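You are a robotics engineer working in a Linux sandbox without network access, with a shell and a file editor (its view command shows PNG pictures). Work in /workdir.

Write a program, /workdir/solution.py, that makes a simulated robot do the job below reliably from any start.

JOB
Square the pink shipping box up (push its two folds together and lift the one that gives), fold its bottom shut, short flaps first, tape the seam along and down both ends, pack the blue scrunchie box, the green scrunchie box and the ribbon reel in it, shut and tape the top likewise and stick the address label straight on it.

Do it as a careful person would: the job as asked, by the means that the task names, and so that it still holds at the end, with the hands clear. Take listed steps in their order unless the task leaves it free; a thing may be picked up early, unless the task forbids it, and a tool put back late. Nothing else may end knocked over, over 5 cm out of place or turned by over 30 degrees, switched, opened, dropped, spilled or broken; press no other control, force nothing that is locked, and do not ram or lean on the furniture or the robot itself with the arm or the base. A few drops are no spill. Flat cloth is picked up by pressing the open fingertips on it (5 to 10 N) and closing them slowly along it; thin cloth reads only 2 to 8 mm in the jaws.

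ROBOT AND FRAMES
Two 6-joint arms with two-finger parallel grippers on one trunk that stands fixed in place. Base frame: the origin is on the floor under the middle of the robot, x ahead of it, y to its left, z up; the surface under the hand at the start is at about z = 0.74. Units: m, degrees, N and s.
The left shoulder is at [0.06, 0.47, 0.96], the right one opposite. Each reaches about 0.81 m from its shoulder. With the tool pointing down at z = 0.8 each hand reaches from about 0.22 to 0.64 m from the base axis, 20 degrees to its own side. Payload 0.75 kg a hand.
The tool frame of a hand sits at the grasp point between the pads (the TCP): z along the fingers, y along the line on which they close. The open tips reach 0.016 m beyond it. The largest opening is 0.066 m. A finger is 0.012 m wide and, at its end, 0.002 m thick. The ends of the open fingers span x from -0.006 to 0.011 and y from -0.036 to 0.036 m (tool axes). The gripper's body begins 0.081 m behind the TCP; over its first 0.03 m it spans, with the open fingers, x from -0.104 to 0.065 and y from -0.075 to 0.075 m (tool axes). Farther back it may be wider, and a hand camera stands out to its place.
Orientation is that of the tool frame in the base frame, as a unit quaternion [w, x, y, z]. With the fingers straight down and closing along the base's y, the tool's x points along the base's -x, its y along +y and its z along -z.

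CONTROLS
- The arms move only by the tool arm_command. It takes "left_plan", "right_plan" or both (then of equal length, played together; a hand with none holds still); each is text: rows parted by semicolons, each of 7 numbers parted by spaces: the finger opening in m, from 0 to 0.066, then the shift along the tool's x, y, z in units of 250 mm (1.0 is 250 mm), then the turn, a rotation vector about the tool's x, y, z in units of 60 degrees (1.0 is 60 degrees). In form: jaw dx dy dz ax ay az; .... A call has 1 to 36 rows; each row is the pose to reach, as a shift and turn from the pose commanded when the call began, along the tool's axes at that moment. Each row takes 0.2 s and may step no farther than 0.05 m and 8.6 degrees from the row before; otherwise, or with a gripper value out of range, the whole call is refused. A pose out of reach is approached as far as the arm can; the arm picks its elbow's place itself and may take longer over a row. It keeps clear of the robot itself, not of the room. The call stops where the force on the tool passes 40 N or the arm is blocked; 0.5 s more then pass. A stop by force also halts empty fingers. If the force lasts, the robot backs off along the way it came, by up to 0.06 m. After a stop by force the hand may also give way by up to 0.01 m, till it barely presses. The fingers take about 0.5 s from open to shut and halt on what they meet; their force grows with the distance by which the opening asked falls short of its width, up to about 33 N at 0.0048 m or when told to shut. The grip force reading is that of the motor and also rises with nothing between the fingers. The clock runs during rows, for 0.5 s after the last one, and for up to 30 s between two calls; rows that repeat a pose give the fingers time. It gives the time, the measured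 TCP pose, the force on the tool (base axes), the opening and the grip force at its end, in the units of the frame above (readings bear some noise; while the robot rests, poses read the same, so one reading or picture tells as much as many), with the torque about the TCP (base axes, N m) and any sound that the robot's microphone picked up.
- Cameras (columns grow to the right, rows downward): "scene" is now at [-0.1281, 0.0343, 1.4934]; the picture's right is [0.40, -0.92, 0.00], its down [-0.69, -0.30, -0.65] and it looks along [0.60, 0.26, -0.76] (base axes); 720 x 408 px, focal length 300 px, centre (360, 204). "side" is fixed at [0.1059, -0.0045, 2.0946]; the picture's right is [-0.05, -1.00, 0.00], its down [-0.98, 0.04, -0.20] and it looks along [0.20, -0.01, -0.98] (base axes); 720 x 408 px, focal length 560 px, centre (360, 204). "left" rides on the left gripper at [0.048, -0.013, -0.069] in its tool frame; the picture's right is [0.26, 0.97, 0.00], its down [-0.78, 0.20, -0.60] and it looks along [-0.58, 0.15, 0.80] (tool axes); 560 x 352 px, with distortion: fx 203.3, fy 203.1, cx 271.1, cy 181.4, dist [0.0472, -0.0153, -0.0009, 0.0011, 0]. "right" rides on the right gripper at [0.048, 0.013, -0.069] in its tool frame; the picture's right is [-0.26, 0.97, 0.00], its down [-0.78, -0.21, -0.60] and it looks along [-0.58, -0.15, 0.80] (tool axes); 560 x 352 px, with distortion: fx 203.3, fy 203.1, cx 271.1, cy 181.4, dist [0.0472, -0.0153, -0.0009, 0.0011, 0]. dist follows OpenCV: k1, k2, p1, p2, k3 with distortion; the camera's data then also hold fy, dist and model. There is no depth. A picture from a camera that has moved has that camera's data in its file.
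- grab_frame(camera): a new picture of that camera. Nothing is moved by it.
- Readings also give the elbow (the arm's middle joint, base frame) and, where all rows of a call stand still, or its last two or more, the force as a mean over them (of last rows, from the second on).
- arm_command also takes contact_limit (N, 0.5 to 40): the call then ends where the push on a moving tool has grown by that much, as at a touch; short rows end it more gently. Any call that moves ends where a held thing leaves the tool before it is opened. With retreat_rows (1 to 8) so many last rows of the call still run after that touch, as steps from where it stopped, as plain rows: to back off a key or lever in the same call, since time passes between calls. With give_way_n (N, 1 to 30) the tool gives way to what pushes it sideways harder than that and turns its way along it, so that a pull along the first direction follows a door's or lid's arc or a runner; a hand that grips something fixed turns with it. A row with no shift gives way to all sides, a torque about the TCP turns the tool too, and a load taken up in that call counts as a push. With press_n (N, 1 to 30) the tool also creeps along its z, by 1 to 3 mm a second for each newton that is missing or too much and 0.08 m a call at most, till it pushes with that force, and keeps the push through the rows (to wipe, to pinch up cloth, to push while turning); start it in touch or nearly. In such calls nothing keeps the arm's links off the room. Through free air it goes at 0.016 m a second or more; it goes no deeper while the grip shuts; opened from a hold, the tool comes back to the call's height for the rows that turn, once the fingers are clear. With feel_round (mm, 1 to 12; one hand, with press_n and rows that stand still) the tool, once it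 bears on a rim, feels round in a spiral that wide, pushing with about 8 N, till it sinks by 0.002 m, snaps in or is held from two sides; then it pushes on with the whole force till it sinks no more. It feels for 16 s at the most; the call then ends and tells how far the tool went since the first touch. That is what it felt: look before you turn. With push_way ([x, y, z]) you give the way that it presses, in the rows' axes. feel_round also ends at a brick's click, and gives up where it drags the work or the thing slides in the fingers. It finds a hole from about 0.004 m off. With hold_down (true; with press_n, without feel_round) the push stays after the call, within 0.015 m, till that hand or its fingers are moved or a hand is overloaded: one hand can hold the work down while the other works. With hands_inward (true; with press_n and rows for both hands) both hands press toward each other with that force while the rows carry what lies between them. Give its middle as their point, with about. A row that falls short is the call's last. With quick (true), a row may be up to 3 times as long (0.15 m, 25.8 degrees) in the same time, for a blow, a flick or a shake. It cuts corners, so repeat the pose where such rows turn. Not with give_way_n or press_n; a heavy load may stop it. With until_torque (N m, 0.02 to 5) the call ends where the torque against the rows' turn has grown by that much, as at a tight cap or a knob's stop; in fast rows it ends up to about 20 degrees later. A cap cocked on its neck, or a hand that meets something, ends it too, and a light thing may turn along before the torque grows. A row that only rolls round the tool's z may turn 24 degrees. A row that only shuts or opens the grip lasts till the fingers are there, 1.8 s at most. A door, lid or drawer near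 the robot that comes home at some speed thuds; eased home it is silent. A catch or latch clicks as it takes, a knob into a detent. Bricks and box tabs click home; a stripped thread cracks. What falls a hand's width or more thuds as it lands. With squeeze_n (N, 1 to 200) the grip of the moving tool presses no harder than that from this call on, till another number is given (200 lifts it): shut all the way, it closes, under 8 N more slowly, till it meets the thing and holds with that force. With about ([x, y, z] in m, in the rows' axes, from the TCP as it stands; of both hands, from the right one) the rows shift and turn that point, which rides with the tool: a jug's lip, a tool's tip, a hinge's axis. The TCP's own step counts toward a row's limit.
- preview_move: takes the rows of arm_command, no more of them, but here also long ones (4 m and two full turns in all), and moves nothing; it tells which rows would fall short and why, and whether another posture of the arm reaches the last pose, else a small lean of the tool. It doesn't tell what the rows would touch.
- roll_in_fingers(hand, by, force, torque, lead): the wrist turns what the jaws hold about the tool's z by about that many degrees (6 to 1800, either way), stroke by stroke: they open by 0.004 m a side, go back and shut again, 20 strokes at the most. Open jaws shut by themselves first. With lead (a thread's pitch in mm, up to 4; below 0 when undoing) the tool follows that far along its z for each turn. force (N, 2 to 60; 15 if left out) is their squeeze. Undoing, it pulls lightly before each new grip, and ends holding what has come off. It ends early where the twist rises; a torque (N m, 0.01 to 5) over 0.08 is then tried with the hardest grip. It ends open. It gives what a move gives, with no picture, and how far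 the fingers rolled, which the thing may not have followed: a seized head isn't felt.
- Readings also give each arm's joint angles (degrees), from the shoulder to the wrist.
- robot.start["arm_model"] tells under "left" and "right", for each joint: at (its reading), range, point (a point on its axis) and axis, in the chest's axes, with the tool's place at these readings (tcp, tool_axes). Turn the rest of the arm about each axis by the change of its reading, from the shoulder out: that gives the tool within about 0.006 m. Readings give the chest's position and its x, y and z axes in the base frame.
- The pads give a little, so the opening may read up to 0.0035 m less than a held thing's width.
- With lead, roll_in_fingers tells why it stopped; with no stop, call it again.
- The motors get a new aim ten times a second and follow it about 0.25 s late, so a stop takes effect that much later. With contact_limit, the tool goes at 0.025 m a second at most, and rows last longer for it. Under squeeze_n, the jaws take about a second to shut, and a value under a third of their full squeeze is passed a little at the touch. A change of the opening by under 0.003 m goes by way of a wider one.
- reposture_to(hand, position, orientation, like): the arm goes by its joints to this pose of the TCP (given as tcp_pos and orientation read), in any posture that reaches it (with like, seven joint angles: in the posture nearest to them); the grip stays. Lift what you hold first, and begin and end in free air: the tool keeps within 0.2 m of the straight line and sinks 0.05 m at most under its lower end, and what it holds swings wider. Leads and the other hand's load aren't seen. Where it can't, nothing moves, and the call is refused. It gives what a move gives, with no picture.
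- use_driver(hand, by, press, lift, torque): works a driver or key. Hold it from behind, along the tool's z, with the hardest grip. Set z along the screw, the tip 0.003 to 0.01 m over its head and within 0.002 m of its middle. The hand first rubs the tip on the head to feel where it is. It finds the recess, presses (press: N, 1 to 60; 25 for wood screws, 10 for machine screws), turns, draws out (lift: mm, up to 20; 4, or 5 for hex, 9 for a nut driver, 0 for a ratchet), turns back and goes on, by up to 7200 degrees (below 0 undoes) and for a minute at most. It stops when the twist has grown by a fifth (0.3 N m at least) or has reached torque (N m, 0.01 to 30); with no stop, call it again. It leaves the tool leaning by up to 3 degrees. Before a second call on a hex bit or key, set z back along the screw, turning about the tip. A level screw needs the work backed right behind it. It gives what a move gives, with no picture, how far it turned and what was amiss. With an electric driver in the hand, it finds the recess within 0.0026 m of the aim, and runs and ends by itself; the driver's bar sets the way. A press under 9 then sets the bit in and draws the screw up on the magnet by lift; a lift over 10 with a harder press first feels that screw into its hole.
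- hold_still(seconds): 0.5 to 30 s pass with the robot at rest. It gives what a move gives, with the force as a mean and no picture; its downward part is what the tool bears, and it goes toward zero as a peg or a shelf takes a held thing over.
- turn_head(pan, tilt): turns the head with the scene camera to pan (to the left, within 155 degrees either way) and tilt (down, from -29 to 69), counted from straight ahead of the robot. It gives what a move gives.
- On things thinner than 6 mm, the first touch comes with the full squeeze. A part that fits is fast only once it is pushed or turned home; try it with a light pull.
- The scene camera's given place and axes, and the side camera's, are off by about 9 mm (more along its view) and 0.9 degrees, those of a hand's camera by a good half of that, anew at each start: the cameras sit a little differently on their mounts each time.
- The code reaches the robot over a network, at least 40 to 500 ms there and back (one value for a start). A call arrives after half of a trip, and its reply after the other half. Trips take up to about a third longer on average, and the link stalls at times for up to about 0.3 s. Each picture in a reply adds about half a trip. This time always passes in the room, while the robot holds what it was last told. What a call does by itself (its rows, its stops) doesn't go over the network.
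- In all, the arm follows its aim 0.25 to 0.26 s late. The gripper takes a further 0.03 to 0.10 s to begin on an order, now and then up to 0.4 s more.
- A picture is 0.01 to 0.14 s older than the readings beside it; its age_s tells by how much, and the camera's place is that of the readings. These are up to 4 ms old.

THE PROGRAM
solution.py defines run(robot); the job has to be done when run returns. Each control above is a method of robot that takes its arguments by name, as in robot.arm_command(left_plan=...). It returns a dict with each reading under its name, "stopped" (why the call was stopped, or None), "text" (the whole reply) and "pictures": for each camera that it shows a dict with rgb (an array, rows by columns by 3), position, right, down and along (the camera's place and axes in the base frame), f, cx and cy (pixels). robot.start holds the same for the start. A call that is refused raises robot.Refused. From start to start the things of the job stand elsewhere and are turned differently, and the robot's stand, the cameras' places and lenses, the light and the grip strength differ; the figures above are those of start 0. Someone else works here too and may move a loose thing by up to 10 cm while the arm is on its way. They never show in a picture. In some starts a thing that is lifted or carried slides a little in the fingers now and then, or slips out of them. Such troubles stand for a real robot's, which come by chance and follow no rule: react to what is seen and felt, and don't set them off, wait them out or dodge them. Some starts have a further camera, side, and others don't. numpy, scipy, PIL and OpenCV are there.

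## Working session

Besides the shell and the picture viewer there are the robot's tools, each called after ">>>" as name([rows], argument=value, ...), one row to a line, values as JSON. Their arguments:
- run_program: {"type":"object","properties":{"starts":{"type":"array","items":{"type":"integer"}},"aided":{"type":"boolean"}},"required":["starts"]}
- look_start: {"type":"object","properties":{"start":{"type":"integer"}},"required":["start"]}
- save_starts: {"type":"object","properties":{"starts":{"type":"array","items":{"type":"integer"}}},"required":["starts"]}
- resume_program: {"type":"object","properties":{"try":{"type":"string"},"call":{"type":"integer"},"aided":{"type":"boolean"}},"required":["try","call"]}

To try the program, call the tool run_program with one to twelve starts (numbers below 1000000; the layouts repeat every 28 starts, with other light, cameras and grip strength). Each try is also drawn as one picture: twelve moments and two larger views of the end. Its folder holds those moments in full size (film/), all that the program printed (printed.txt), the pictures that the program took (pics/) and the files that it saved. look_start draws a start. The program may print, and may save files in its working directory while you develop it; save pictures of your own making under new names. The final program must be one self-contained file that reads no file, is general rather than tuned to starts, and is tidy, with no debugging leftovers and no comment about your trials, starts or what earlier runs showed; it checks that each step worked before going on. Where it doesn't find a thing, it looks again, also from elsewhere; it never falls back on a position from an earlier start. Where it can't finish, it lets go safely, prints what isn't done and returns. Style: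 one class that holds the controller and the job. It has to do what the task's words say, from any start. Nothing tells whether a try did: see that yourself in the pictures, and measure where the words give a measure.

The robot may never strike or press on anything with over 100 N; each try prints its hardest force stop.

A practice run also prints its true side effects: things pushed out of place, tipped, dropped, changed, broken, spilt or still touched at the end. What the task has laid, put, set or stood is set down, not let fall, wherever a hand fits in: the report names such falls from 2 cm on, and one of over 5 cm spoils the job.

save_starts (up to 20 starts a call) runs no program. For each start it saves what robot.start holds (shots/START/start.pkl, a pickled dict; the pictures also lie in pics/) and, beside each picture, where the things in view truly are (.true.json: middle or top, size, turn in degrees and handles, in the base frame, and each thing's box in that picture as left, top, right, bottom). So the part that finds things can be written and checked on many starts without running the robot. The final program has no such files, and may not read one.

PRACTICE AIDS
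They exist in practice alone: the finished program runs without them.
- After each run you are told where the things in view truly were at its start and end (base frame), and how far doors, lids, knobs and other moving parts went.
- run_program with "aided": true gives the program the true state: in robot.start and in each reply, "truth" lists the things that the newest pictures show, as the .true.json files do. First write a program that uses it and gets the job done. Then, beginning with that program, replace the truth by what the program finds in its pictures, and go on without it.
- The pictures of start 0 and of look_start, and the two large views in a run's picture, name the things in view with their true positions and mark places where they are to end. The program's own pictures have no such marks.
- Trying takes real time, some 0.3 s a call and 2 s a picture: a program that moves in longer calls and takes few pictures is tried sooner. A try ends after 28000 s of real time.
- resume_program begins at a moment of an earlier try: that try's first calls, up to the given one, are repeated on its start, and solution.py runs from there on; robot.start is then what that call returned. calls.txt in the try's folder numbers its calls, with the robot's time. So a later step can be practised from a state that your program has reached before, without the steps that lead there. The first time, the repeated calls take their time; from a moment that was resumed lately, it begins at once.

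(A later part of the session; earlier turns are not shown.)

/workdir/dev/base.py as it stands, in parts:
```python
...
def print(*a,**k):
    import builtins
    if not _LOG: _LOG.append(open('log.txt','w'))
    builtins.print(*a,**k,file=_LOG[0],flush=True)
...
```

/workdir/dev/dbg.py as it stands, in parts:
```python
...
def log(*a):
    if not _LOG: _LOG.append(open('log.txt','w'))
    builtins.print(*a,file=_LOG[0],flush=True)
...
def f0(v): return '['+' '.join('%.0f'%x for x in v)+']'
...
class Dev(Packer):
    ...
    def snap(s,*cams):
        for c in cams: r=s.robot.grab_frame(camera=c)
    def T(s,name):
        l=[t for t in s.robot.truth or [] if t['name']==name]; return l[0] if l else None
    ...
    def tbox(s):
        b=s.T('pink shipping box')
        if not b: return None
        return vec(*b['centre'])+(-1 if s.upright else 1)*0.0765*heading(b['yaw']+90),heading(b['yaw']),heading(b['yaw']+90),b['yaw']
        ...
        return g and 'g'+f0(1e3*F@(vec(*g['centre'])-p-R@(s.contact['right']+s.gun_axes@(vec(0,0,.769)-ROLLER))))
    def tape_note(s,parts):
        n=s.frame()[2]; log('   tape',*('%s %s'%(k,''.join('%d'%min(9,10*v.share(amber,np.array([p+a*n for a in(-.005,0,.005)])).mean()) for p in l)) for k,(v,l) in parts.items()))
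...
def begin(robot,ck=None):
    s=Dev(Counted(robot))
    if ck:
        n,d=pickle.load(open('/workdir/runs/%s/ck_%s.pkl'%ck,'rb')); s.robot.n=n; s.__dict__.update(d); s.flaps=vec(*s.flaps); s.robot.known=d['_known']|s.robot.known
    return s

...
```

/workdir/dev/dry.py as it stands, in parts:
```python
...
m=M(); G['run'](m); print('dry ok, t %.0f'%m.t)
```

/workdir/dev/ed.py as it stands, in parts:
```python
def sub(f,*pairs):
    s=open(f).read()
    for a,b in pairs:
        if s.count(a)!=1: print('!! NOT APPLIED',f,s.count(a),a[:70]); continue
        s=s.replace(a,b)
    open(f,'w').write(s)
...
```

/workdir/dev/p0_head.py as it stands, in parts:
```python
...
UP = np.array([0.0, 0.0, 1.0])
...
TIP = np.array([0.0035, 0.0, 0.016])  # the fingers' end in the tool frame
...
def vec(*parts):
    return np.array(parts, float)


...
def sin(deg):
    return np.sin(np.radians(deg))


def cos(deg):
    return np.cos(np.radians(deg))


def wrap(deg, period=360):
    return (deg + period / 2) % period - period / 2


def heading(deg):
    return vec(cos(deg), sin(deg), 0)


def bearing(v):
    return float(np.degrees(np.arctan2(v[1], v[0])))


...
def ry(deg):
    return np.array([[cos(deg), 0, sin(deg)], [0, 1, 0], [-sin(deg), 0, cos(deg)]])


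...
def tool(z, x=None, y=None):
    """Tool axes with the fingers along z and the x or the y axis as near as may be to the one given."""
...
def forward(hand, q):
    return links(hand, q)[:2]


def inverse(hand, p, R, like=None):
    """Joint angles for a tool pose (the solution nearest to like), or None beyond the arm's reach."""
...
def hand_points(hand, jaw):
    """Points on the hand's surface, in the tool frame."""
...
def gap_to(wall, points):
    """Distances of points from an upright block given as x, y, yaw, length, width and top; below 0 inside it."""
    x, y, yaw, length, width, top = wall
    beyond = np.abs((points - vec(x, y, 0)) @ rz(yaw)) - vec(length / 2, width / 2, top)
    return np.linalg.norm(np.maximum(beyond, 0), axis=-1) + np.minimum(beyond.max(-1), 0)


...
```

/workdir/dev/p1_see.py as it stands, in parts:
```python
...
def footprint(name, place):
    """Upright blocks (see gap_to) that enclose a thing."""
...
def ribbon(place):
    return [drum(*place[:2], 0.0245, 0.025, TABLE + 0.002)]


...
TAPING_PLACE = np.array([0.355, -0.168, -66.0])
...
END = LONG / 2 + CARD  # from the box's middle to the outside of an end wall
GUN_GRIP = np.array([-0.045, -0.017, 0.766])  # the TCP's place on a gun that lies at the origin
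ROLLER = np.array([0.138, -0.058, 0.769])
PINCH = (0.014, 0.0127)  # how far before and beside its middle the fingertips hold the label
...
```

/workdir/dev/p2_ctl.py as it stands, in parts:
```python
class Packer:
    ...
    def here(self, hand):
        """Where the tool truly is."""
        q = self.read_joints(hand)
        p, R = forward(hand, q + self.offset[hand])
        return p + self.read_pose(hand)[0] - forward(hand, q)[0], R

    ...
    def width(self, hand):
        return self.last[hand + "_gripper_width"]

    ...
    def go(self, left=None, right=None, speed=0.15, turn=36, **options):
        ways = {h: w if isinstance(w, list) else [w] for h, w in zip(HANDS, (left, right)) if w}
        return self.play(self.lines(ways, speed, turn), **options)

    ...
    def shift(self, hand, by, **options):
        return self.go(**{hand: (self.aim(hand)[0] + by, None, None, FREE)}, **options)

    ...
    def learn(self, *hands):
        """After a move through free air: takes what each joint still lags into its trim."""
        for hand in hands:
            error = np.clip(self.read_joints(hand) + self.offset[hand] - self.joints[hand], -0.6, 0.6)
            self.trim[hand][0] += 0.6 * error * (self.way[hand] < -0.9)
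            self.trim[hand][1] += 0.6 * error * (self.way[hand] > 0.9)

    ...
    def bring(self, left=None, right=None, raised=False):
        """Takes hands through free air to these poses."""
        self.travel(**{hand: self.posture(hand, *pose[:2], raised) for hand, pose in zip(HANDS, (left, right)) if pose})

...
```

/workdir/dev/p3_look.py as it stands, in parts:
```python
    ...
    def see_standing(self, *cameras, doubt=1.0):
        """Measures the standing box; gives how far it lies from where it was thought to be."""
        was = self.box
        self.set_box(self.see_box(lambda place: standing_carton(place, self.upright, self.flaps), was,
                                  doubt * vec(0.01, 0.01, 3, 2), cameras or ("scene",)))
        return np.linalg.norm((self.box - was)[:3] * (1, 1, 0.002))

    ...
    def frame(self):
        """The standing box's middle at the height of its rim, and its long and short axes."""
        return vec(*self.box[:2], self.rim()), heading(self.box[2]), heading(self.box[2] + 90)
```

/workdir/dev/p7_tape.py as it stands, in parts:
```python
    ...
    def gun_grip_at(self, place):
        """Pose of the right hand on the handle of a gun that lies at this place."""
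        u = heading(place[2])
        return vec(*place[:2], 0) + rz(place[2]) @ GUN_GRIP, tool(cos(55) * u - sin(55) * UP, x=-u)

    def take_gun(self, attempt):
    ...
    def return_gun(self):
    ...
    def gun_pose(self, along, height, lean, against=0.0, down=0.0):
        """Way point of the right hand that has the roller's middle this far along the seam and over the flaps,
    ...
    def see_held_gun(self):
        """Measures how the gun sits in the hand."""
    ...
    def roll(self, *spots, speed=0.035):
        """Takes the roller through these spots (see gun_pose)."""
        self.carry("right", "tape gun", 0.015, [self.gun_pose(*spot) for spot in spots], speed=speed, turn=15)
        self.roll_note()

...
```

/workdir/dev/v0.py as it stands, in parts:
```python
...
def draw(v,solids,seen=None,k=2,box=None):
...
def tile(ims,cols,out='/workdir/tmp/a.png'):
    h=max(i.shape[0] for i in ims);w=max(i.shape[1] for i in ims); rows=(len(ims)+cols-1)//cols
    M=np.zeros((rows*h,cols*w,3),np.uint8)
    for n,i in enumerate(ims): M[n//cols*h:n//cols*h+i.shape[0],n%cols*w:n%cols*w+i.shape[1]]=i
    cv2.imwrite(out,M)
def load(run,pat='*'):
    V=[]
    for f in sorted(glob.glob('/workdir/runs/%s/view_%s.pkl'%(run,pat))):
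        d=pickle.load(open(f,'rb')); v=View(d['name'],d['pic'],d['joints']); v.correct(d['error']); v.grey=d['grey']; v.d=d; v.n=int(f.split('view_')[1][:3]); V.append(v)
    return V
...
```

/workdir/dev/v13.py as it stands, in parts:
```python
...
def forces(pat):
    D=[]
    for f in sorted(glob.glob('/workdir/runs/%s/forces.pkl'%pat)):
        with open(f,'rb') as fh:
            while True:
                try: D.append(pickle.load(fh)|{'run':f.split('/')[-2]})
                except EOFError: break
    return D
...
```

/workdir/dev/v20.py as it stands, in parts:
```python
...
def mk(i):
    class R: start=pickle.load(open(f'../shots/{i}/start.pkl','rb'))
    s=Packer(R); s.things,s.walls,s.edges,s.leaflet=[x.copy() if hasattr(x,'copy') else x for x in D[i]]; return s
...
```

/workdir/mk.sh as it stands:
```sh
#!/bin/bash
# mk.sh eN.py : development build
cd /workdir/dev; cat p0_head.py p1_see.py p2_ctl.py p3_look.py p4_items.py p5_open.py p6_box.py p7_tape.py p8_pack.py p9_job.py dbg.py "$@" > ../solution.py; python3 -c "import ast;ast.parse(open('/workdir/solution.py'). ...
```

```bash
cd /workdir/runs; echo "--15"; cut -c1-200 083_start15/log.txt | head -14; echo "--16"; grep -E "remove|ERR|items|down" 083_start16/log.txt | cut -c1-170; echo "--1"; sed -n '/== s8/,$p' 083_start1/log.txt | cut -c1-190 | head -34
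```

```text
--15
== s1 call 39 measuring the table t86
   ERR flat box [1 1] 0.2 | blue box [4 -1] 0.2 | green box [5 -1] -0.9 | reel [0 -0] 0.0 | gun [4 2] -0.4 | label [1 -1] -1.1
remove blue box [0.424 0.027 36.202] left ((30, 0.023), 0) [0.416 0.082 0.000] t86
remove reel [0.556 -0.025 0.000] left ((44, 0.023), 0) [0.284 0.106 0.000] t109
FAILED #55 t116 the fingers missed the reel take_item:1088 < remove:1106 < remove:1871
remove reel [0.558 -0.023 0.000] left ((44, 0.023), 0) [0.284 0.106 0.000] t124
FAILED #64 t135 the fingers missed the reel take_item:1088 < remove:1106 < remove:1871
remove reel [0.559 -0.023 0.000] left ((44, 0.023), 0) [0.284 0.106 0.000] t142
FAILED #73 t153 the fingers missed the reel take_item:1088 < remove:1106 < remove:1871
CRASH Failed('the fingers missed the reel') take_item:1088 < remove:1106 < remove:1871 < clear_table:1121 < open_flat:1229 < logged:1903 < persist:1772 < persist:1908 < do:1912 < main:1946 < run:1942
--16
   ERR flat box [-5 1] 0.6 | blue box [-5 -1] 0.6 | green box [-5 -0] 2.0 | reel [-5 -0] 0.0 | gun [-1 2] 0.6 | label [-8 0] 0.0
remove blue box [0.353 0.085 15.535] left ((30, 0.023), 0) [0.284 0.154 0.000] t91
remove green box [0.447 -0.058 79.016] left ((30, 0.023), -15) [0.332 0.082 0.000] t123
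remove reel [0.298 -0.107 0.000] left ((30, 0.023), 0) [0.392 0.154 0.000] t145
   #108 down t262 short [-2 3 -1] [-1 6 13] BOX [0.338 -0.060 0.876] yaw -76.0 tilt 88 Bb=-1.6 Fb=0.2 Rb=-1.4 Ft=1.2 Lt=-0.5 Lw=24.8
   ERR gun [-2 5] 1.0
   #216 down t584 short [-2 -0 -1] [-1 1 3] BOX [0.419 -0.074 0.790] yaw -90.0 tilt 90 Bb=90.2 Fb=90.2 Lb=89.9 Rb=89.9 Bt=-0.3 Ft=0.8 Lt=-0.4 Lw=89.6
   items scr [43 13 764] 0/0
--1
== s8 call 223 packing the blue box t514
   #233 box [0.339 -0.072] [-89.9 88.6] ag [65] BOX [0.414 -0.072 0.790] yaw -91.0 tilt 90 Bb=90.2 Fb=90.2 Lb=89.9 Bt=-0.4 Ft=0.4 Lt=-0.6 Rt=-0.3 Lw=89.3
   #235 down t541 short [0 1 -2] [-1 1 3] BOX [0.414 -0.072 0.790] yaw -91.0 tilt 90 Bb=90.2 Fb=90.2 Lb=89.9 Rb=89.9 Bt=-0.4 Ft=0.4 Lt=-0.6 Lw=89.3
   #239 area 25.7 t547 short [0 -1 5] [-1 1 3] BOX [0.414 -0.072 0.790] yaw -91.0 tilt 90 Bb=90.1 Fb=90.2 Lb=89.9 Bt=-0.6 Ft=0.4 Lt=-0.6 Rt=-0.3 Lw=89.3
   items scr [44 14 764] 2/0 scr [-29 10 764] 1/8
== s9 call 239 packing the green box t547
   #249 box [0.339 -0.073] [-89.9 88.8] ag [78] BOX [0.414 -0.072 0.790] yaw -91.0 tilt 90 Bb=90.1 Fb=90.2 Lb=89.9 Bt=-0.6 Ft=0.4 Lt=-0.6 Rt=-0.3 Lw=89.3
   #251 down t576 short [-0 -1 1] [-1 1 3] BOX [0.414 -0.072 0.790] yaw -91.0 tilt 90 Bb=90.1 Fb=90.2 Lb=89.9 Rb=89.9 Bt=-0.6 Ft=0.4 Lt=-0.6 Lw=89.3
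   #255 area 19.2 t582 short [0 2 -1] [-1 1 3] BOX [0.414 -0.072 0.790] yaw -91.0 tilt 90 Bb=90.1 Fb=90.2 Lb=89.8 Bt=-0.6 Ft=0.4 Lt=-0.6 Rt=-0.3 Lw=89.3
   items scr [44 14 764] 2/0 scr [-29 10 764] 1/6 rib [1 24 795] -34/0
== s10 call 255 packing the reel t582
   #258 bent t589 short [0 0 1] [2 -1 1] BOX [0.414 -0.072 0.790] yaw -91.0 tilt 90 Bb=90.1 Fb=90.2 Lb=89.8 Rb=89.8 Ft=0.4 Lt=128 Rt=126.5 Lw=89.3
   #261 short flaps t616 short [2 0 -2] [2 0 -6] BOX [0.414 -0.072 0.790] yaw -91.0 tilt 90 Fb=90 Lb=89.7 Rb=89.7 Bt=-0.6 Ft=0.4 Lt=78.8 Rt=76.9 Lw=89.3
== g1 call 261 
   #264 box [0.339 -0.073] [-90.0 89.5] ag [79] BOX [0.414 -0.072 0.790] yaw -91.0 tilt 90 Bb=90 Fb=90 Lb=89.7 Bt=-0.6 Ft=0.4 Lt=78.8 Rt=76.9 Lw=89.3
   #271 box [0.354 -0.169] [-67.3 88.7] ag [73 33] BOX [0.422 -0.139 0.790] yaw -67.0 tilt 90 Bb=90 Fb=90 Lb=89.7 Rb=89.7 Bt=-0.6 Ft=0.3 Lt=78.8 Rt=76.8 Lw=89.3
   #273 pressed t646 short [-1 -2 -1] [0 1 2] BOX [0.422 -0.139 0.790] yaw -67.0 tilt 90 Bb=89.9 Lb=89.7 Rb=89.7 Bt=-0.6 Ft=0.3 Lt=94.1 Rt=93.8 Lw=89.3
   #274 long 30 w2.7 t648 short [2 1 1] [1 1 1] BOX [0.422 -0.140 0.791] yaw -67.0 tilt 90 Bb=89.9 Lb=89.7 Rb=89.7 Bt=-0.6 Ft=26.4 Lt=94.9 Rt=94.5 Lw=89.3
   #275 long 73 w2.7 t650 short [2 2 5] [0 0 1] BOX [0.422 -0.139 0.790] yaw -67.0 tilt 90 Bb=89.9 Lb=89.7 Rb=89.7 Bt=-0.6 Ft=67.9 Lt=95.2 Rt=94.9 Lw=89.3
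#278 t655 l [0.298 -0.037 0.863] e [0.0 -0.0 -0.0] [0.0 0.0 0.0] F [2 -6 -9] w29.6 q [75 39 114 25 -58 -82]
#278 t655 r [0.394 -0.196 0.853] e [1.6 -0.1 21.3] [0.3 -0.2 0.2] F [1 3 9] w65.7 q [39 22 97 2 61 -163]
   #278 >> left hand out of reach, approached as far as the arm can: row 2 (row 2: the arm would meet the robot's body; short by 0.006 m and 5.0 degrees)
   #281 jam t661 short [4 1 25] [3 -1 20] BOX [0.423 -0.142 0.790] yaw -69.0 tilt 90 Bb=89.9 Fb=89.9 Rb=89.7 Bt=25.7 Ft=70.6 Lt=88.7 Rt=88.2 Lw=89.3
FAILED #282 t663 a long flap jams turn_long_flap:1378 < shut:1412
   #293 box [0.342 -0.175] [-68.9 90.3] ag [55] BOX [0.411 -0.147 0.790] yaw -70.0 tilt 90 Bb=89.9 Rb=89.7 Bt=6.2 Ft=40.3 Lt=86.7 Rt=85.2
   #296 bent t691 short [0 -0 0] [0 -1 1] BOX [0.416 -0.146 0.790] yaw -70.0 tilt 90 Fb=89.9 Lb=89.7 Rb=89.7 Bt=6.2 Ft=39.7 Lt=128.7 Rt=126.5 Lw=89.3
   #299 short flaps t718 short [2 -1 1] [0 1 -2] BOX [0.417 -0.145 0.790] yaw -70.0 tilt 90 Bb=90 Lb=89.7 Rb=89.7 Bt=6.2 Ft=37.6 Lt=86.5 Rt=84.8 Lw=89.3
== g1x call 299 
   #302 box [0.347 -0.173] [-69.3 90.8] ag [58] BOX [0.417 -0.145 0.790] yaw -70.0 tilt 90 Bb=90 Fb=90 Lb=89.7 Rb=89.7 Bt=6.2 Ft=37.6 Lt=86.5 Rt=84.8 Lw=89.3
   #309 box [0.350 -0.169] [-65.6 89.9] ag [48 42] BOX [0.420 -0.137 0.792] yaw -67.0 tilt 91 Bb=89.9 Fb=89.9 Lb=89.7 Rb=89.7 Bt=6.2 Ft=38.1 Lt=86.5 Rt=84.9 Lw=89.2
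   #311 pressed t749 short [-2 -0 2] [0 1 1] BOX [0.420 -0.137 0.793] yaw -67.0 tilt 91 Bb=89.8 Lb=89.7 Rb=89.7 Bt=6.2 Ft=37.6 Lt=95.8 Rt=95.4 Lw=89.2
   #312 long 38 w2.3 t750 short [2 1 2] [-0 1 1] BOX [0.418 -0.136 0.792] yaw -66.0 tilt 91 Bb=89.8 Lb=89.7 Rb=89.7 Bt=6.2 Ft=37.9 Lt=96.3 Rt=95.6 Lw=89.2
   #313 long 73 w2.7 t752 short [3 1 5] [-1 1 -1] BOX [0.416 -0.139 0.791] yaw -67.0 tilt 90 Bb=89.8 Fb=89.9 Lb=89.7 Rb=89.7 Bt=6.3 Ft=68 Lt=96.6 Rt=96.4 Lw=89.3
#316 t758 l [0.297 -0.037 0.860] e [0.0 -0.0 -0.0] [0.0 0.0 0.0] F [2 -6 -8] w29.6 q [76 41 113 29 -61 -87]
```

```bash
cd /workdir/dev; python3 - <<'E'
from v0 import *
ims=[]
for run,pat in (('083_start15','05[01]_*'),('083_start16','222_*'),('083_start1','27[0-9]_right*')):
    for v in load(run,pat)[:1]: ims.append(draw(v,None,k=1)); print(v.n,v.name)
import glob
for f in ['083_start1/pics/283_scene.png','083_start16/pics/223_scene.png','083_start15/pics/056_scene.png']:
    ims.append(cv2.imread('/workdir/runs/'+f)[40:392,80:640])
tile([i[:352,:560] for i in ims],3)
E
ls ../runs/083_start15/view*|tail -12
```

```text
222 scene
271 right
../runs/083_start15/view_032_right.pkl
../runs/083_start15/view_034_right.pkl
../runs/083_start15/view_036_right.pkl
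../runs/083_start15/view_038_scene.pkl
../runs/083_start15/view_039_scene.pkl
../runs/083_start15/view_040_scene.pkl
../runs/083_start15/view_042_left.pkl
../runs/083_start15/view_052_left.pkl
../runs/083_start15/view_059_scene.pkl
../runs/083_start15/view_061_left.pkl
../runs/083_start15/view_068_scene.pkl
../runs/083_start15/view_070_left.pkl[ WARN:0@0.217] global loadsave.cpp:275 findDecoder imread_('/workdir/runs/083_start16/pics/223_scene.png'): can't open/read file: check file path/integrity
Traceback (most recent call last):
  File "<stdin>", line 7, in <module>
TypeError: 'NoneType' object is not subscriptable
```

View /workdir/tmp/a.png

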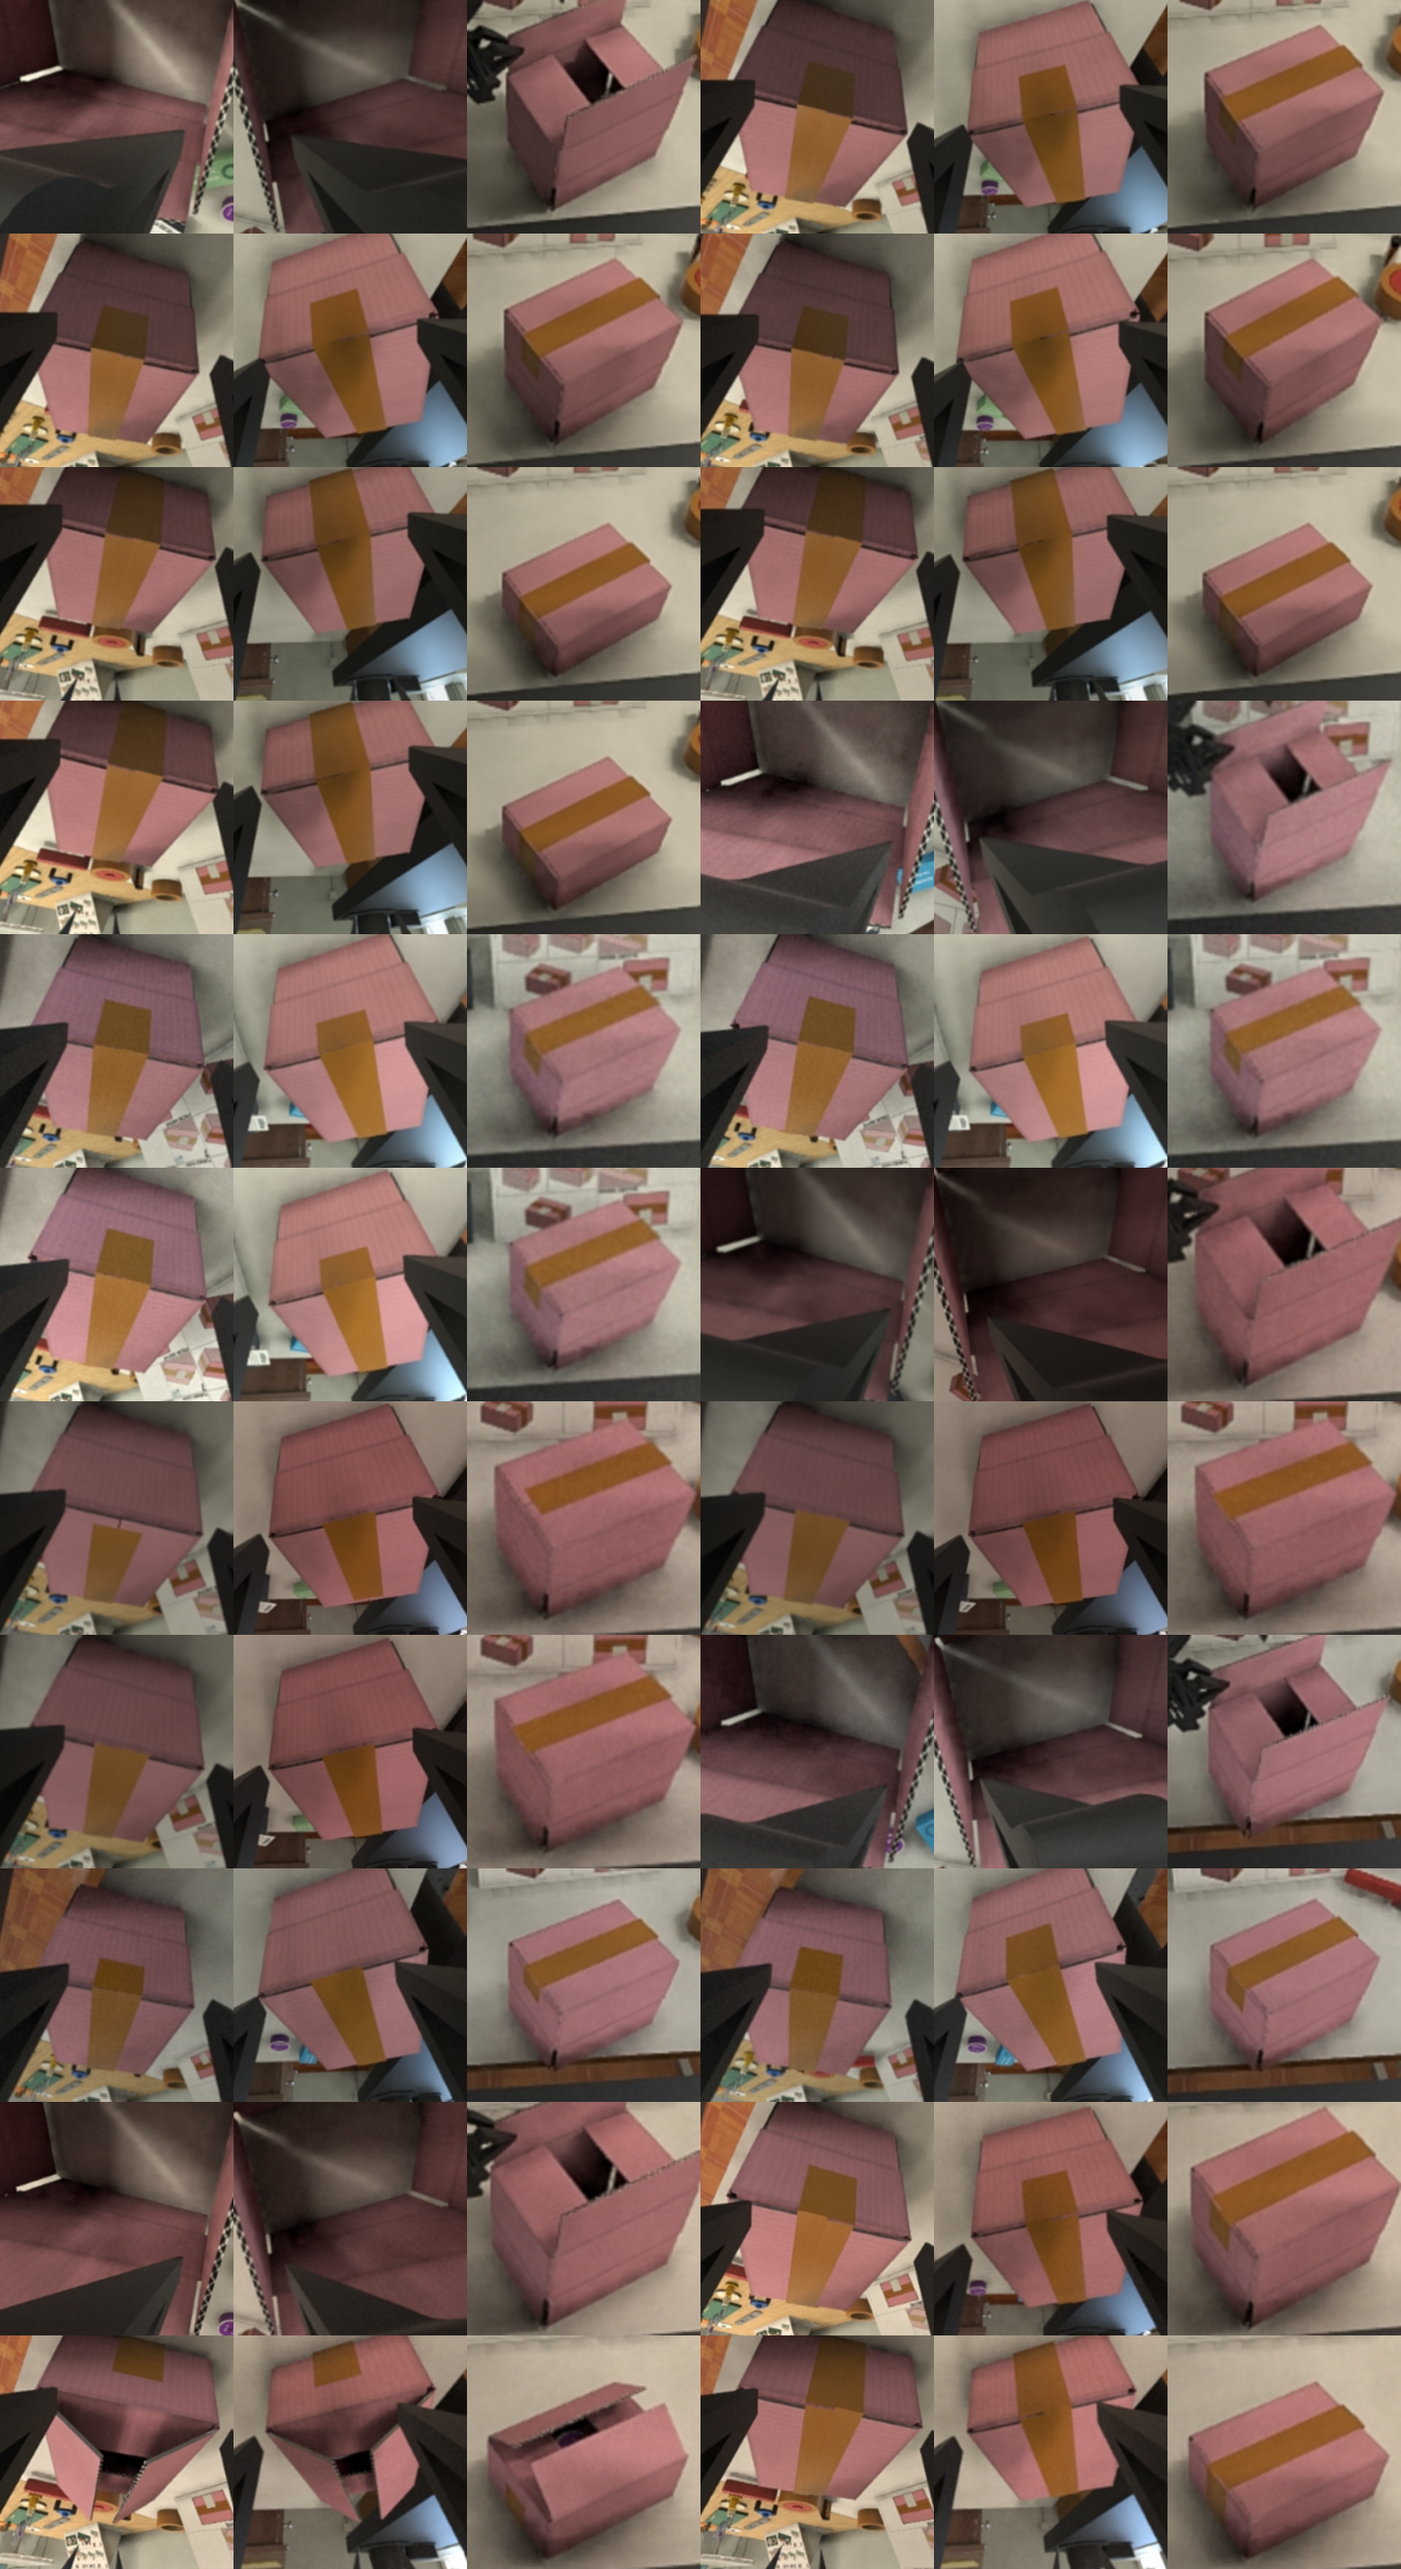

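```bash
cd /workdir/dev; python3 - <<'E'
from v0 import *
v=load('083_start15','052_*')[0]; a=draw(v,ribbon(v.d['things']['reel']),k=1)
v=load('083_start15','059_*')[0]; b=draw(v,None,k=2)[150:502,400:960]
tile([a,b],2)
f=open('/workdir/runs/083_start15/forces.pkl','rb')
try:
    while 1:
        r=pickle.load(f)
        if 50<=r['n']<=55: print(r['n'],r['ok'],forward('left',r['aim'])[0]*1e3,(forward('left',r['q']+r['off'])[0]-forward('left',r['aim'])[0])*1e3,r['F'],r['w'],r['q'])
except EOFError: pass
E
grep -n ">>" ../runs/083_start15/log.txt | head -3; cat v20.py | head -30
```

```text
50 True [434.03  82.   836.11] [-0.2  -0.66 -1.29] [0.0, 0.4, -6.6] 0.0611 [ 53.33  35.49  87.17 -31.01  46.13  75.86]
51 True [549.03 -20.68 826.94] [-1.82 -2.12  3.23] [-11.5, 11.9, 3.5] 0.066 [ 47.52  54.77  57.2  -23.71  29.03  37.39]
53 True [555.3  -20.22 796.94] [0.57 0.9  1.61] [-11.4, 11.5, 4.4] 0.066 [ 46.79  59.    55.09 -25.42  27.29  38.16]
54 True [555.3  -20.22 766.94] [ 3.98 -0.54  8.71] [-11.2, 11.5, 9.6] 0.059 [ 46.79  62.32  53.41 -28.81  25.51  41.53]
55 True [555.3  -20.22 826.94] [-0.2   1.16 -0.27] [10.9, -13.6, -5.6] 0.066 [ 46.81  56.06  55.06 -22.48  30.25  35.24]
from v0 import *
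from layouts import things
exec(open('p2_ctl.py').read()+open('p3_look.py').read()+open('p4_items.py').read()+open('p5_open.py').read())
exec(open('v11.py').read().split('\n',3)[3].split("if __name__")[0])
def lg(place,ahead=-0.014,aside=0.0127,over=0,roll=0,swing=0,pitch=15,sx=1):
    f,s=heading(place[2]),heading(place[2]+90)
    R=tool(cos(pitch)*f-sin(pitch)*UP,x=sx*s)@rz(roll)@ry(swing)
    return vec(*place[:2],0.8155+over)+ahead*f+aside*s-R@TIP,R
import os
if not os.path.exists('../tmp/setups.pkl'):
    D={}
    for i in range(28):
        s=setup(i); D[i]=(s.things,s.walls,s.edges,s.leaflet)
    pickle.dump(D,open('../tmp/setups.pkl','wb'))
D=pickle.load(open('../tmp/setups.pkl','rb'))
def mk(i):
    class R: start=pickle.load(open(f'../shots/{i}/start.pkl','rb'))
    s=Packer(R); s.things,s.walls,s.edges,s.leaflet=[x.copy() if hasattr(x,'copy') else x for x in D[i]]; return s
if __name__=='__main__':
  for i in range(28):
    s=mk(i); L=s.things['label']
    def F(sw,**k): return 1e3*max(-.099,s.fits('left',[lg(L,a,roll=r,swing=sw,**k) for a,r in((-.05,0),(-.014,0),(-.014,20),(-.014,-20))],False,0.02,['label'],0.59))
    fresh=F(0)
    for n in (*ITEMS,'flat box'): del s.walls[n]
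    s.upright=True; s.flaps=(90,)*4; s.set_box((*TAPING_PLACE,90))
    q=inverse('left',*lg(L))
    print(i,'%.2f %.2f %3.0f'%tuple(L),'fresh %.0f'%fresh,[int(F(sw)) for sw in(-30,-15,0,15,30)],q is not None and q.round())
```

View /workdir/tmp/a.png

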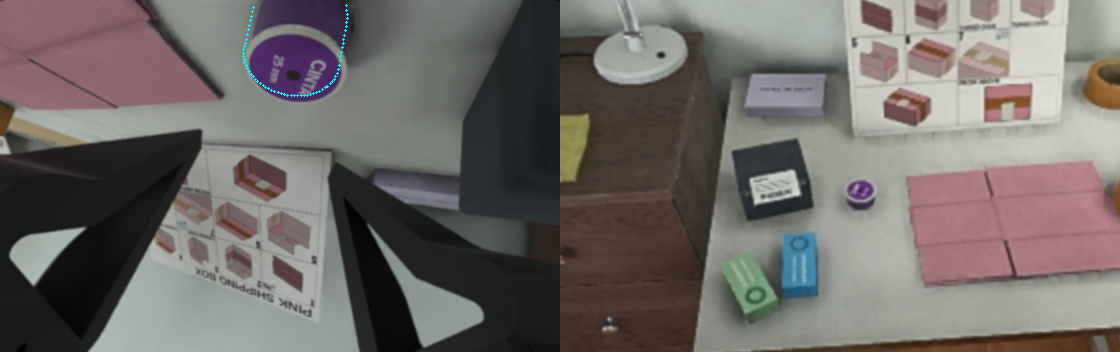

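```bash
cd /workdir/dev; python3 - <<'E'
from v0 import *
v=load('083_start15','052_*')[0]
f=open('/workdir/runs/083_start15/forces.pkl','rb')
while 1:
    r=pickle.load(f)
    if r['n']==54: break
p,R=forward('left',r['q']+r['off']); P=p+hand_points('left',0.059)@R.T
print(R[:,2],R[:,0])
for n,pl in v.d['things'].items():
    g=np.min([gap_to(w,P) for w in footprint(n,pl)],axis=0); i=g.argmin(); print(n,pl,'%.1f'%(1e3*g[i]),hand_points('left',0.059)[i]*1e3,P[i]*1e3)
i=P[:,2].argsort()[:8]; print(P[i]*1e3)
E
ls ../runs/083_start15/film; cat ../runs/083_start15/calls.txt | sed -n '53,56p;62,65p;71,74p'
```

```text
[ 0.61 -0.35 -0.71] [-0.61  0.36 -0.71]
flat box [  0.49  -0.29 -88.85] 54.2 [ -2.  -31.5  16. ] [554.55 -54.32 765.5 ]
green box [ 0.38  0.16 25.89] 127.6 [  22.   75. -104.] [519.58  88.34 834.38]
reel [ 0.56 -0.02  0.  ] -2.3 [  9.  -29.5  16. ] [548.82 -48.64 757.76]
gun [ 0.47 -0.54  7.59] 402.6 [-33.  -55.5 -45. ] [524.1  -64.96 830.45]
label [ 0.53  0.12 10.88] 1.1 [ 22.  75. -81.] [533.68  80.32 818.07]
blue box [0.42 0.08 0.  ] 30.2 [ 65.  -1. -90.] [463.85  33.08 793.61]
[[547.82 -50.38 757.74]
 [548.82 -48.64 757.76]
 [578.34   2.44 758.16]
 [579.34   4.17 758.17]
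 [554.55 -54.32 765.5 ]
 [555.55 -52.59 765.51]
 [585.06  -1.51 765.92]
 [586.06   0.22 765.93]]
00_0s.png
01_6s.png
02_25s.png
03_37s.png
04_56s.png
05_76s.png
06_89s.png
07_102s.png
08_117s.png
09_124s.png
10_142s.png
11_160s.png
53 112.8 s arm_command
54 114.8 s arm_command
55 116.5 s arm_command
56 116.6 s grab_frame
62 131.1 s arm_command
63 133.1 s arm_command
64 134.9 s arm_command
65 134.9 s grab_frame
71 149.4 s arm_command
72 151.4 s arm_command
73 153.2 s arm_command
74 153.2 s grab_frame
```

```bash
cd /workdir/dev; cat > w4.py <<'E'
from v20 import *
exec('class P2(Packer):\n'+open('p7_tape.py').read())
s=mk(7); s.__class__=P2
def chk(pitch,spots,rim,yaw=-67,place=TAPING_PLACE):
    s.upright=rim<0.9; s.flaps[:]=90; s.box=vec(*place[:2],yaw,90)
    u=heading(0); R=tool(cos(pitch)*u-sin(pitch)*UP,x=-u); s.gun_axes=R.T@ry(3); s.contact['right']=s.gun_axes@(ROLLER-GUN_GRIP)
    o=[]
    for sp in spots:
        p,R,_,_=s.gun_pose(*sp); q=inverse('right',p,R,vec(0,0,0,0,-1e6,0)); w=(R@s.gun_axes)[:,2]; t=wrap(bearing(w)-(yaw-90))
        o.append('%d:%s'%(sp[2],'X' if q is None else 't%d,%d,%d,%d,%d'%(round(t),q[2],q[3],q[4],q[5])))
    return ' '.join(o)
if __name__=='__main__':
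  for pitch in (55,45):
    for rim in (.912,.838):
        print(pitch,rim,'w1',chk(pitch,[(END-0.008,-0.04,l) for l in(10,0,-10,-20)]+[(END-0.008,0.015,10)],rim))
        print(pitch,rim,'w2',chk(pitch,[(-END-0.03,0.006,32),(-END-0.03,-0.004,48)]+[(-END-0.005,-0.017,l) for l in(54,62,70)]+[(-END-0.005,-0.044,l) for l in(61,70)],rim))
E
python3 w4.py
```

```text
55 0.912 w1 10:t0,124,139,-31,39 0:t0,126,169,-22,12 -10:t-9,130,-179,-19,11 -20:t-9,133,-131,-22,-33 10:t0,115,148,-40,28
55 0.912 w2 32:t0,62,121,-84,48 48:t0,42,114,-95,34 54:t0,49,111,-95,36 62:t0,38,107,-99,27 70:t1,28,102,-101,19 61:t0,43,108,-97,33 70:t1,32,103,-101,23
55 0.838 w1 10:t0,134,112,-21,69 0:t0,136,146,-7,35 -10:t-9,140,-175,-2,8 -20:t-9,142,-81,-16,-85 10:t0,127,134,-28,45
55 0.838 w2 32:t0,74,119,-78,59 48:t0,53,114,-90,46 54:t0,57,112,-90,46 62:t0,45,108,-96,38 70:t1,34,104,-99,29 61:t0,48,109,-94,42 70:t2,38,104,-97,33
45 0.912 w1 10:t0,116,152,-43,27 0:t-2,119,171,-37,12 -10:t-9,123,-173,-34,5 -20:t-9,126,-144,-35,-21 10:t0,106,156,-52,21
45 0.912 w2 32:t0,47,128,-95,39 48:t6,34,118,-101,27 54:t4,38,115,-102,29 62:t8,39,111,-102,25 70:t9,31,105,-105,19 61:t6,38,112,-102,28 70:t9,34,106,-103,23
45 0.838 w1 10:t0,127,141,-30,41 0:t0,129,171,-21,11 -10:t-9,133,-168,-18,0 -20:t-9,135,-124,-23,-44 10:t0,119,150,-39,30
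45 0.838 w2 32:t0,62,128,-86,51 48:t0,32,120,-102,36 54:t0,38,117,-101,37 62:t5,38,112,-101,32 70:t9,37,108,-102,29 61:t3,34,113,-102,34 70:t9,37,108,-101,32
```

```bash
cd /workdir/dev; cat ed.py; python3 - <<'E'
from ed import *
sub('p7_tape.py',("tool(cos(55) * u - sin(55) * UP, x=-u)","tool(cos(GUN_PITCH) * u - sin(GUN_PITCH) * UP, x=-u)"))
sub('p1_see.py',("ROLLER = np","GUN_PITCH = 55  # how steeply the fingers point down there\nROLLER = np"))
sub('dbg.py',("    def tape_note(s,parts):","""    def G(s,tag=''):
        g=s.T('red tape gun'); t=s.tbox(); c,e,n=s.frame(); P=s.here('right'); m=np.array([e,n,UP])@(P[0]+P[1]@s.contact['right']-c-0.003*UP); o=''
        if g and t and g.get('handles'):
            F=np.array([t[1],t[2],UP]); ctr=F@(vec(*g['centre'])-t[0]*(1,1,0)-s.rim()*UP-0.003*UP); d=F@(vec(*g['centre'])-g['handles'][0])
            lean=np.degrees(np.arctan2(d[0],-d[2]))-10.8; u=vec(sin(lean),0,-cos(lean)); v=vec(cos(lean),0,sin(lean)); um=np.array([e,n,UP])@P[1]@s.gun_axes[:,0]
            o='true %s lean %.1f (hand %.1f) yaw %.0f tilt %d box %.0f'%(f0(1e3*(ctr+0.141*u-0.051*v)),lean,np.degrees(np.arctan2(um[0],-um[2])),g['yaw']-t[3],g['tilt'],1e3*e@(t[0]-c))
        log('   #%d'%s.robot.n,tag,'at',f0(1e3*m[::2]),o,'w%.1f'%(1e3*s.width('right')),'gf%.0f'%s.last['right_grip_force'],'Fe%.0f'%(e@s.last['right_wrist_force']),' '.join(re.findall(r'heard:(.*)',s.last['text'])).replace('rip,','r').replace('rip','r'))
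    def tape_note(s,parts):"""))
E
cat > e51.py <<'E'
def main(robot):
    global GUN_PITCH
    s=begin(robot,('083_start7','t0')); s.roll_note=lambda:None; wall=END+0.005; push=9
    def wall1(combos):
        s.roll((END + 0.031, 0.03, 10), (END + 0.025, -0.045, 10), speed=0.08); s.learn('right'); s.G('free')
        for lean,d in combos:
            s.roll((END+0.02,-0.045,lean),(wall-d,-0.045,lean),(wall-d,-0.045,lean,-push),(wall-d,-0.025,lean,-push)); s.G('w1 %d %.0f'%(lean,1e3*d))
            s.roll((wall-d,-0.004,lean,-push),(END+0.025,-0.004,lean),(END+0.025,-0.045,10)); s.G('   out')
    wall1([(10,0),(10,0.01),(10,0.02),(3,0.01),(3,0.025)])
    s.roll((END+0.025,0.016,10),(END + 0.004, 0.016, 10), (END - 0.008, 0.015, 11), (END - 0.01, 0.007, 13, 0, push), (0.024, 0.006, 20, 0, push)); s.G('top')
    c, e, n = s.frame()
    slant = tool(0.65 * e - 0.55 * n - 0.52 * UP, x=-UP); spot = c - 0.05 * e + 0.056 * n + 0.003 * UP - slant @ TIP
    s.shift("left", 0.04 * UP); s.go(left=[(spot + 0.035 * UP, slant, 0.0)]); s.go(left=[(spot + 0.012 * UP,), (spot,), (spot, None, None, -20 * UP)], speed=0.05)
    s.see_standing(); top=0.006
    s.roll((-0.06, top - 0.002, 25, 0, push), (-END + 0.004, top - 0.003, 28, 0, push)); s.G('edge')
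    s.roll((-END - 0.012, top - 0.001, 28, 0, 4), (-END - 0.03, 0.006, 32), (-END - 0.028, -0.004, 48), (-END - 0.027, -0.016, 52)); s.G('free')
    for a,b,d in ((54,61,-0.006),(62,67,0),(68,70,0),(68,70,0.008),(54,61,0.008)):
        s.roll((-END-0.025,-0.017,a),(-wall - 0.005+d, -0.017, a), (-wall - 0.005+d, -0.017, a, push)); s.G('w2 %d %.0f'%(a,1e3*d))
        s.roll((-wall - 0.003+d, -0.03, (a+b)/2, push), (-wall - 0.002+d, -0.044, b, push)); s.G('   down')
        s.roll((-END-0.025,-0.044,b),(-END-0.027,-0.016,54))
    s.roll((-END - 0.04, -0.015, 35), (-END - 0.035, 0.04, 20)); s.roll((0, 0.06, 20), (0.1, 0.06, 10), speed=0.08)
    for pitch,grip in ((55,(-0.040,-0.017,0.759)),(47,(-0.043,-0.017,0.759))):
        s.return_gun(); GUN_PITCH=pitch; GUN_GRIP[:]=grip; s.take_gun(0); log('regrip',pitch,grip)
        s.bring(right=s.gun_pose(END + 0.03, 0.055, 10), raised=True); s.see_held_gun(); s.see_standing()
        wall1([(10,0),(10,0.01)]); s.roll((END + 0.031, 0.05, 10),speed=0.08)
    s.snap('scene')
E
../mk.sh e51.py; W=0.002 python3 dry.py 7 083_start7 t0 2>&1 | tail -3; tail -5 ../tmp/dry/log.txt; grep TIGHT ../tmp/dry/log.txt
```

```text
def sub(f,*pairs):
    s=open(f).read()
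    for a,b in pairs:
        if s.count(a)!=1: print('!! NOT APPLIED',f,s.count(a),a[:70]); continue
        s=s.replace(a,b)
    open(f,'w').write(s)
def between(f,a,b,new):
    s=open(f).read(); i=s.index(a); j=s.index(b,i) if b else len(s); open(f,'w').write(s[:i]+new+s[j:])
JOINT JUMP right [  3. -30. 167. -33.  -7.  28.] [   3.  -38.  166. -104.   -4.   99.]
JOINT JUMP right [  4. -26. 167. -20. -10.  15.] [  3. -35. 166. -47.  -5.  43.]
dry ok, t 186
   #220 free at [133 -43] true [149 0 56] lean 10.6 (hand 10.0) yaw 0 tilt 90 box 1 w2.0 gf0 Fe0 
   #221 w1 10 0 at [92 -17] true [149 0 56] lean 10.6 (hand 7.1) yaw 0 tilt 90 box 1 w2.0 gf0 Fe0 
   #222    out at [133 -44] true [149 0 56] lean 10.6 (hand 10.0) yaw 0 tilt 90 box 1 w2.0 gf0 Fe0 
   #223 w1 10 10 at [82 -17] true [149 0 56] lean 10.6 (hand 7.1) yaw 0 tilt 90 box 1 w2.0 gf0 Fe0 
   #224    out at [133 -44] true [149 0 56] lean 10.6 (hand 10.0) yaw 0 tilt 90 box 1 w2.0 gf0 Fe0 
TIGHT right gun -5 [0.347 -0.444 0.759] ['take_gun', 'main', 'run']
TIGHT right gun -13 [0.347 -0.444 0.759] ['grip', '<lambda>', 'take_gun', 'main', 'run']
TIGHT right gun -12 [0.344 -0.444 0.759] ['take_gun', 'main', 'run']
TIGHT right gun -13 [0.344 -0.444 0.759] ['grip', '<lambda>', 'take_gun', 'main', 'run']
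```

>>> resume_program(try="083_start7", call=155, aided=true)

```text
start 7: the program ran to its end; ended at 550 s after 74 calls; force stops 0; side effects: order box back bottom is still touched; order gun is still touched; picture: runs/084_start7/film.png
truly, at the start (base frame, m): scrunchie box middle [0.411, 0.084, 0.757], turned 122.0 degrees; pink shipping box inside top [0.255, -0.14, 0.818], turned -57.0 degrees; scrunchie box middle [0.391, 0.218, 0.757], turned 23.0 degrees; ribbon reel middle [0.492, -0.051, 0.753], turned -53.0 degrees; address label middle [0.537, 0.216, 0.816], turned -115.0 degrees; pink shipping box left wall middle [0.273, -0.091, 0.748], turned to 2.0 degrees (shut 90.0, open 0.0); pink shipping box left top flap middle [0.342, -0.046, 0.748], turned to 0.0 degrees (shut 90.0, open 0.0); pink shipping box front top flap middle [0.362, -0.069, 0.742], turned to 0.0 degrees (shut 90.0, open 0.0); pink shipping box back wall middle [0.373, -0.242, 0.751], turned to 178.0 degrees (shut 90.0, open 0.0); pink shipping box left bottom flap middle [0.205, -0.137, 0.748], turned to 0.0 degrees (shut 90.0, open 0.0); pink shipping box back top flap middle [0.445, -0.194, 0.751], turned to 0.0 degrees (shut 90.0, open 0.0); pink shipping box front bottom flap middle [0.218, -0.164, 0.742], turned to 0.0 degrees (shut 90.0, open 0.0); pink shipping box back bottom flap middle [0.301, -0.289, 0.751], turned to 0.0 degrees (shut 90.0, open 0.0); label feeder middle [0.585, 0.193, 0.777], turned -115.0 degrees; red tape gun middle [0.383, -0.422, 0.769], turned 8.0 degrees; shipping box leaflet middle [0.7, -0.174, 0.873], turned -92.0 degrees
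truly, at the end (base frame, m): pink shipping box middle [0.273, -0.196, 0.864], turned -77.0 degrees; scrunchie box middle [0.29, 0.261, 0.757], turned -89.0 degrees; pink shipping box inside top [0.348, -0.179, 0.906], turned -77.0 degrees; scrunchie box middle [0.391, 0.218, 0.757], turned 23.0 degrees; ribbon reel middle [0.259, 0.149, 0.753], turned 158.0 degrees; address label middle [0.537, 0.216, 0.816], turned -115.0 degrees; red tape gun middle [0.429, -0.347, 1.108], turned -70.0 degrees; pink shipping box left bottom flap middle [0.333, -0.111, 0.908], turned to 89.8 degrees (shut 90.0, open 0.0); pink shipping box back bottom flap middle [0.386, -0.168, 0.912], turned to 90.1 degrees (shut 90.0, open 0.0); pink shipping box back wall middle [0.423, -0.16, 0.864], turned to 89.6 degrees (shut 90.0, open 0.0); pink shipping box left wall middle [0.324, -0.074, 0.864], turned to 90.4 degrees (shut 90.0, open 0.0); pink shipping box front bottom flap middle [0.311, -0.187, 0.912], turned to 89.8 degrees (shut 90.0, open 0.0); pink shipping box left top flap middle [0.324, -0.074, 0.781], turned to -0.0 degrees (shut 90.0, open 0.0); pink shipping box back top flap middle [0.42, -0.161, 0.778], turned to 4.2 degrees (shut 90.0, open 0.0); pink shipping box right wall middle [0.373, -0.282, 0.864], turned to 90.4 degrees (shut 90.0, open 0.0); pink shipping box front top flap middle [0.274, -0.196, 0.778], turned to 0.7 degrees (shut 90.0, open 0.0)
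truly, parts that move: pink shipping box left wall turns from 90 (shut) to 0 (open) degrees: 2 at the start, 2 to 135 on the way, 90.4 at the end; pink shipping box left top flap turns from 90 (shut) to 0 (open) degrees: 0 at the start, -0.1 to 0 on the way, -0 at the end; pink shipping box front top flap turns from 90 (shut) to 0 (open) degrees: 0 at the start, -0.1 to 2 on the way, 0.7 at the end; pink shipping box back wall turns from 90 (shut) to 0 (open) degrees: 178 at the start, 45 to 178 on the way, 89.6 at the end; pink shipping box left bottom flap turns from 90 (shut) to 0 (open) degrees: 0 at the start, -1 to 139.8 on the way, 89.8 at the end; pink shipping box back top flap turns from 90 (shut) to 0 (open) degrees: 0 at the start, -0.8 to 4.2 on the way, 4.2 at the end; pink shipping box front bottom flap turns from 90 (shut) to 0 (open) degrees: 0 at the start, -0.4 to 90.3 on the way, 89.8 at the end; pink shipping box back bottom flap turns from 90 (shut) to 0 (open) degrees: 0 at the start, -8.8 to 90.3 on the way, 90.1 at the end
```

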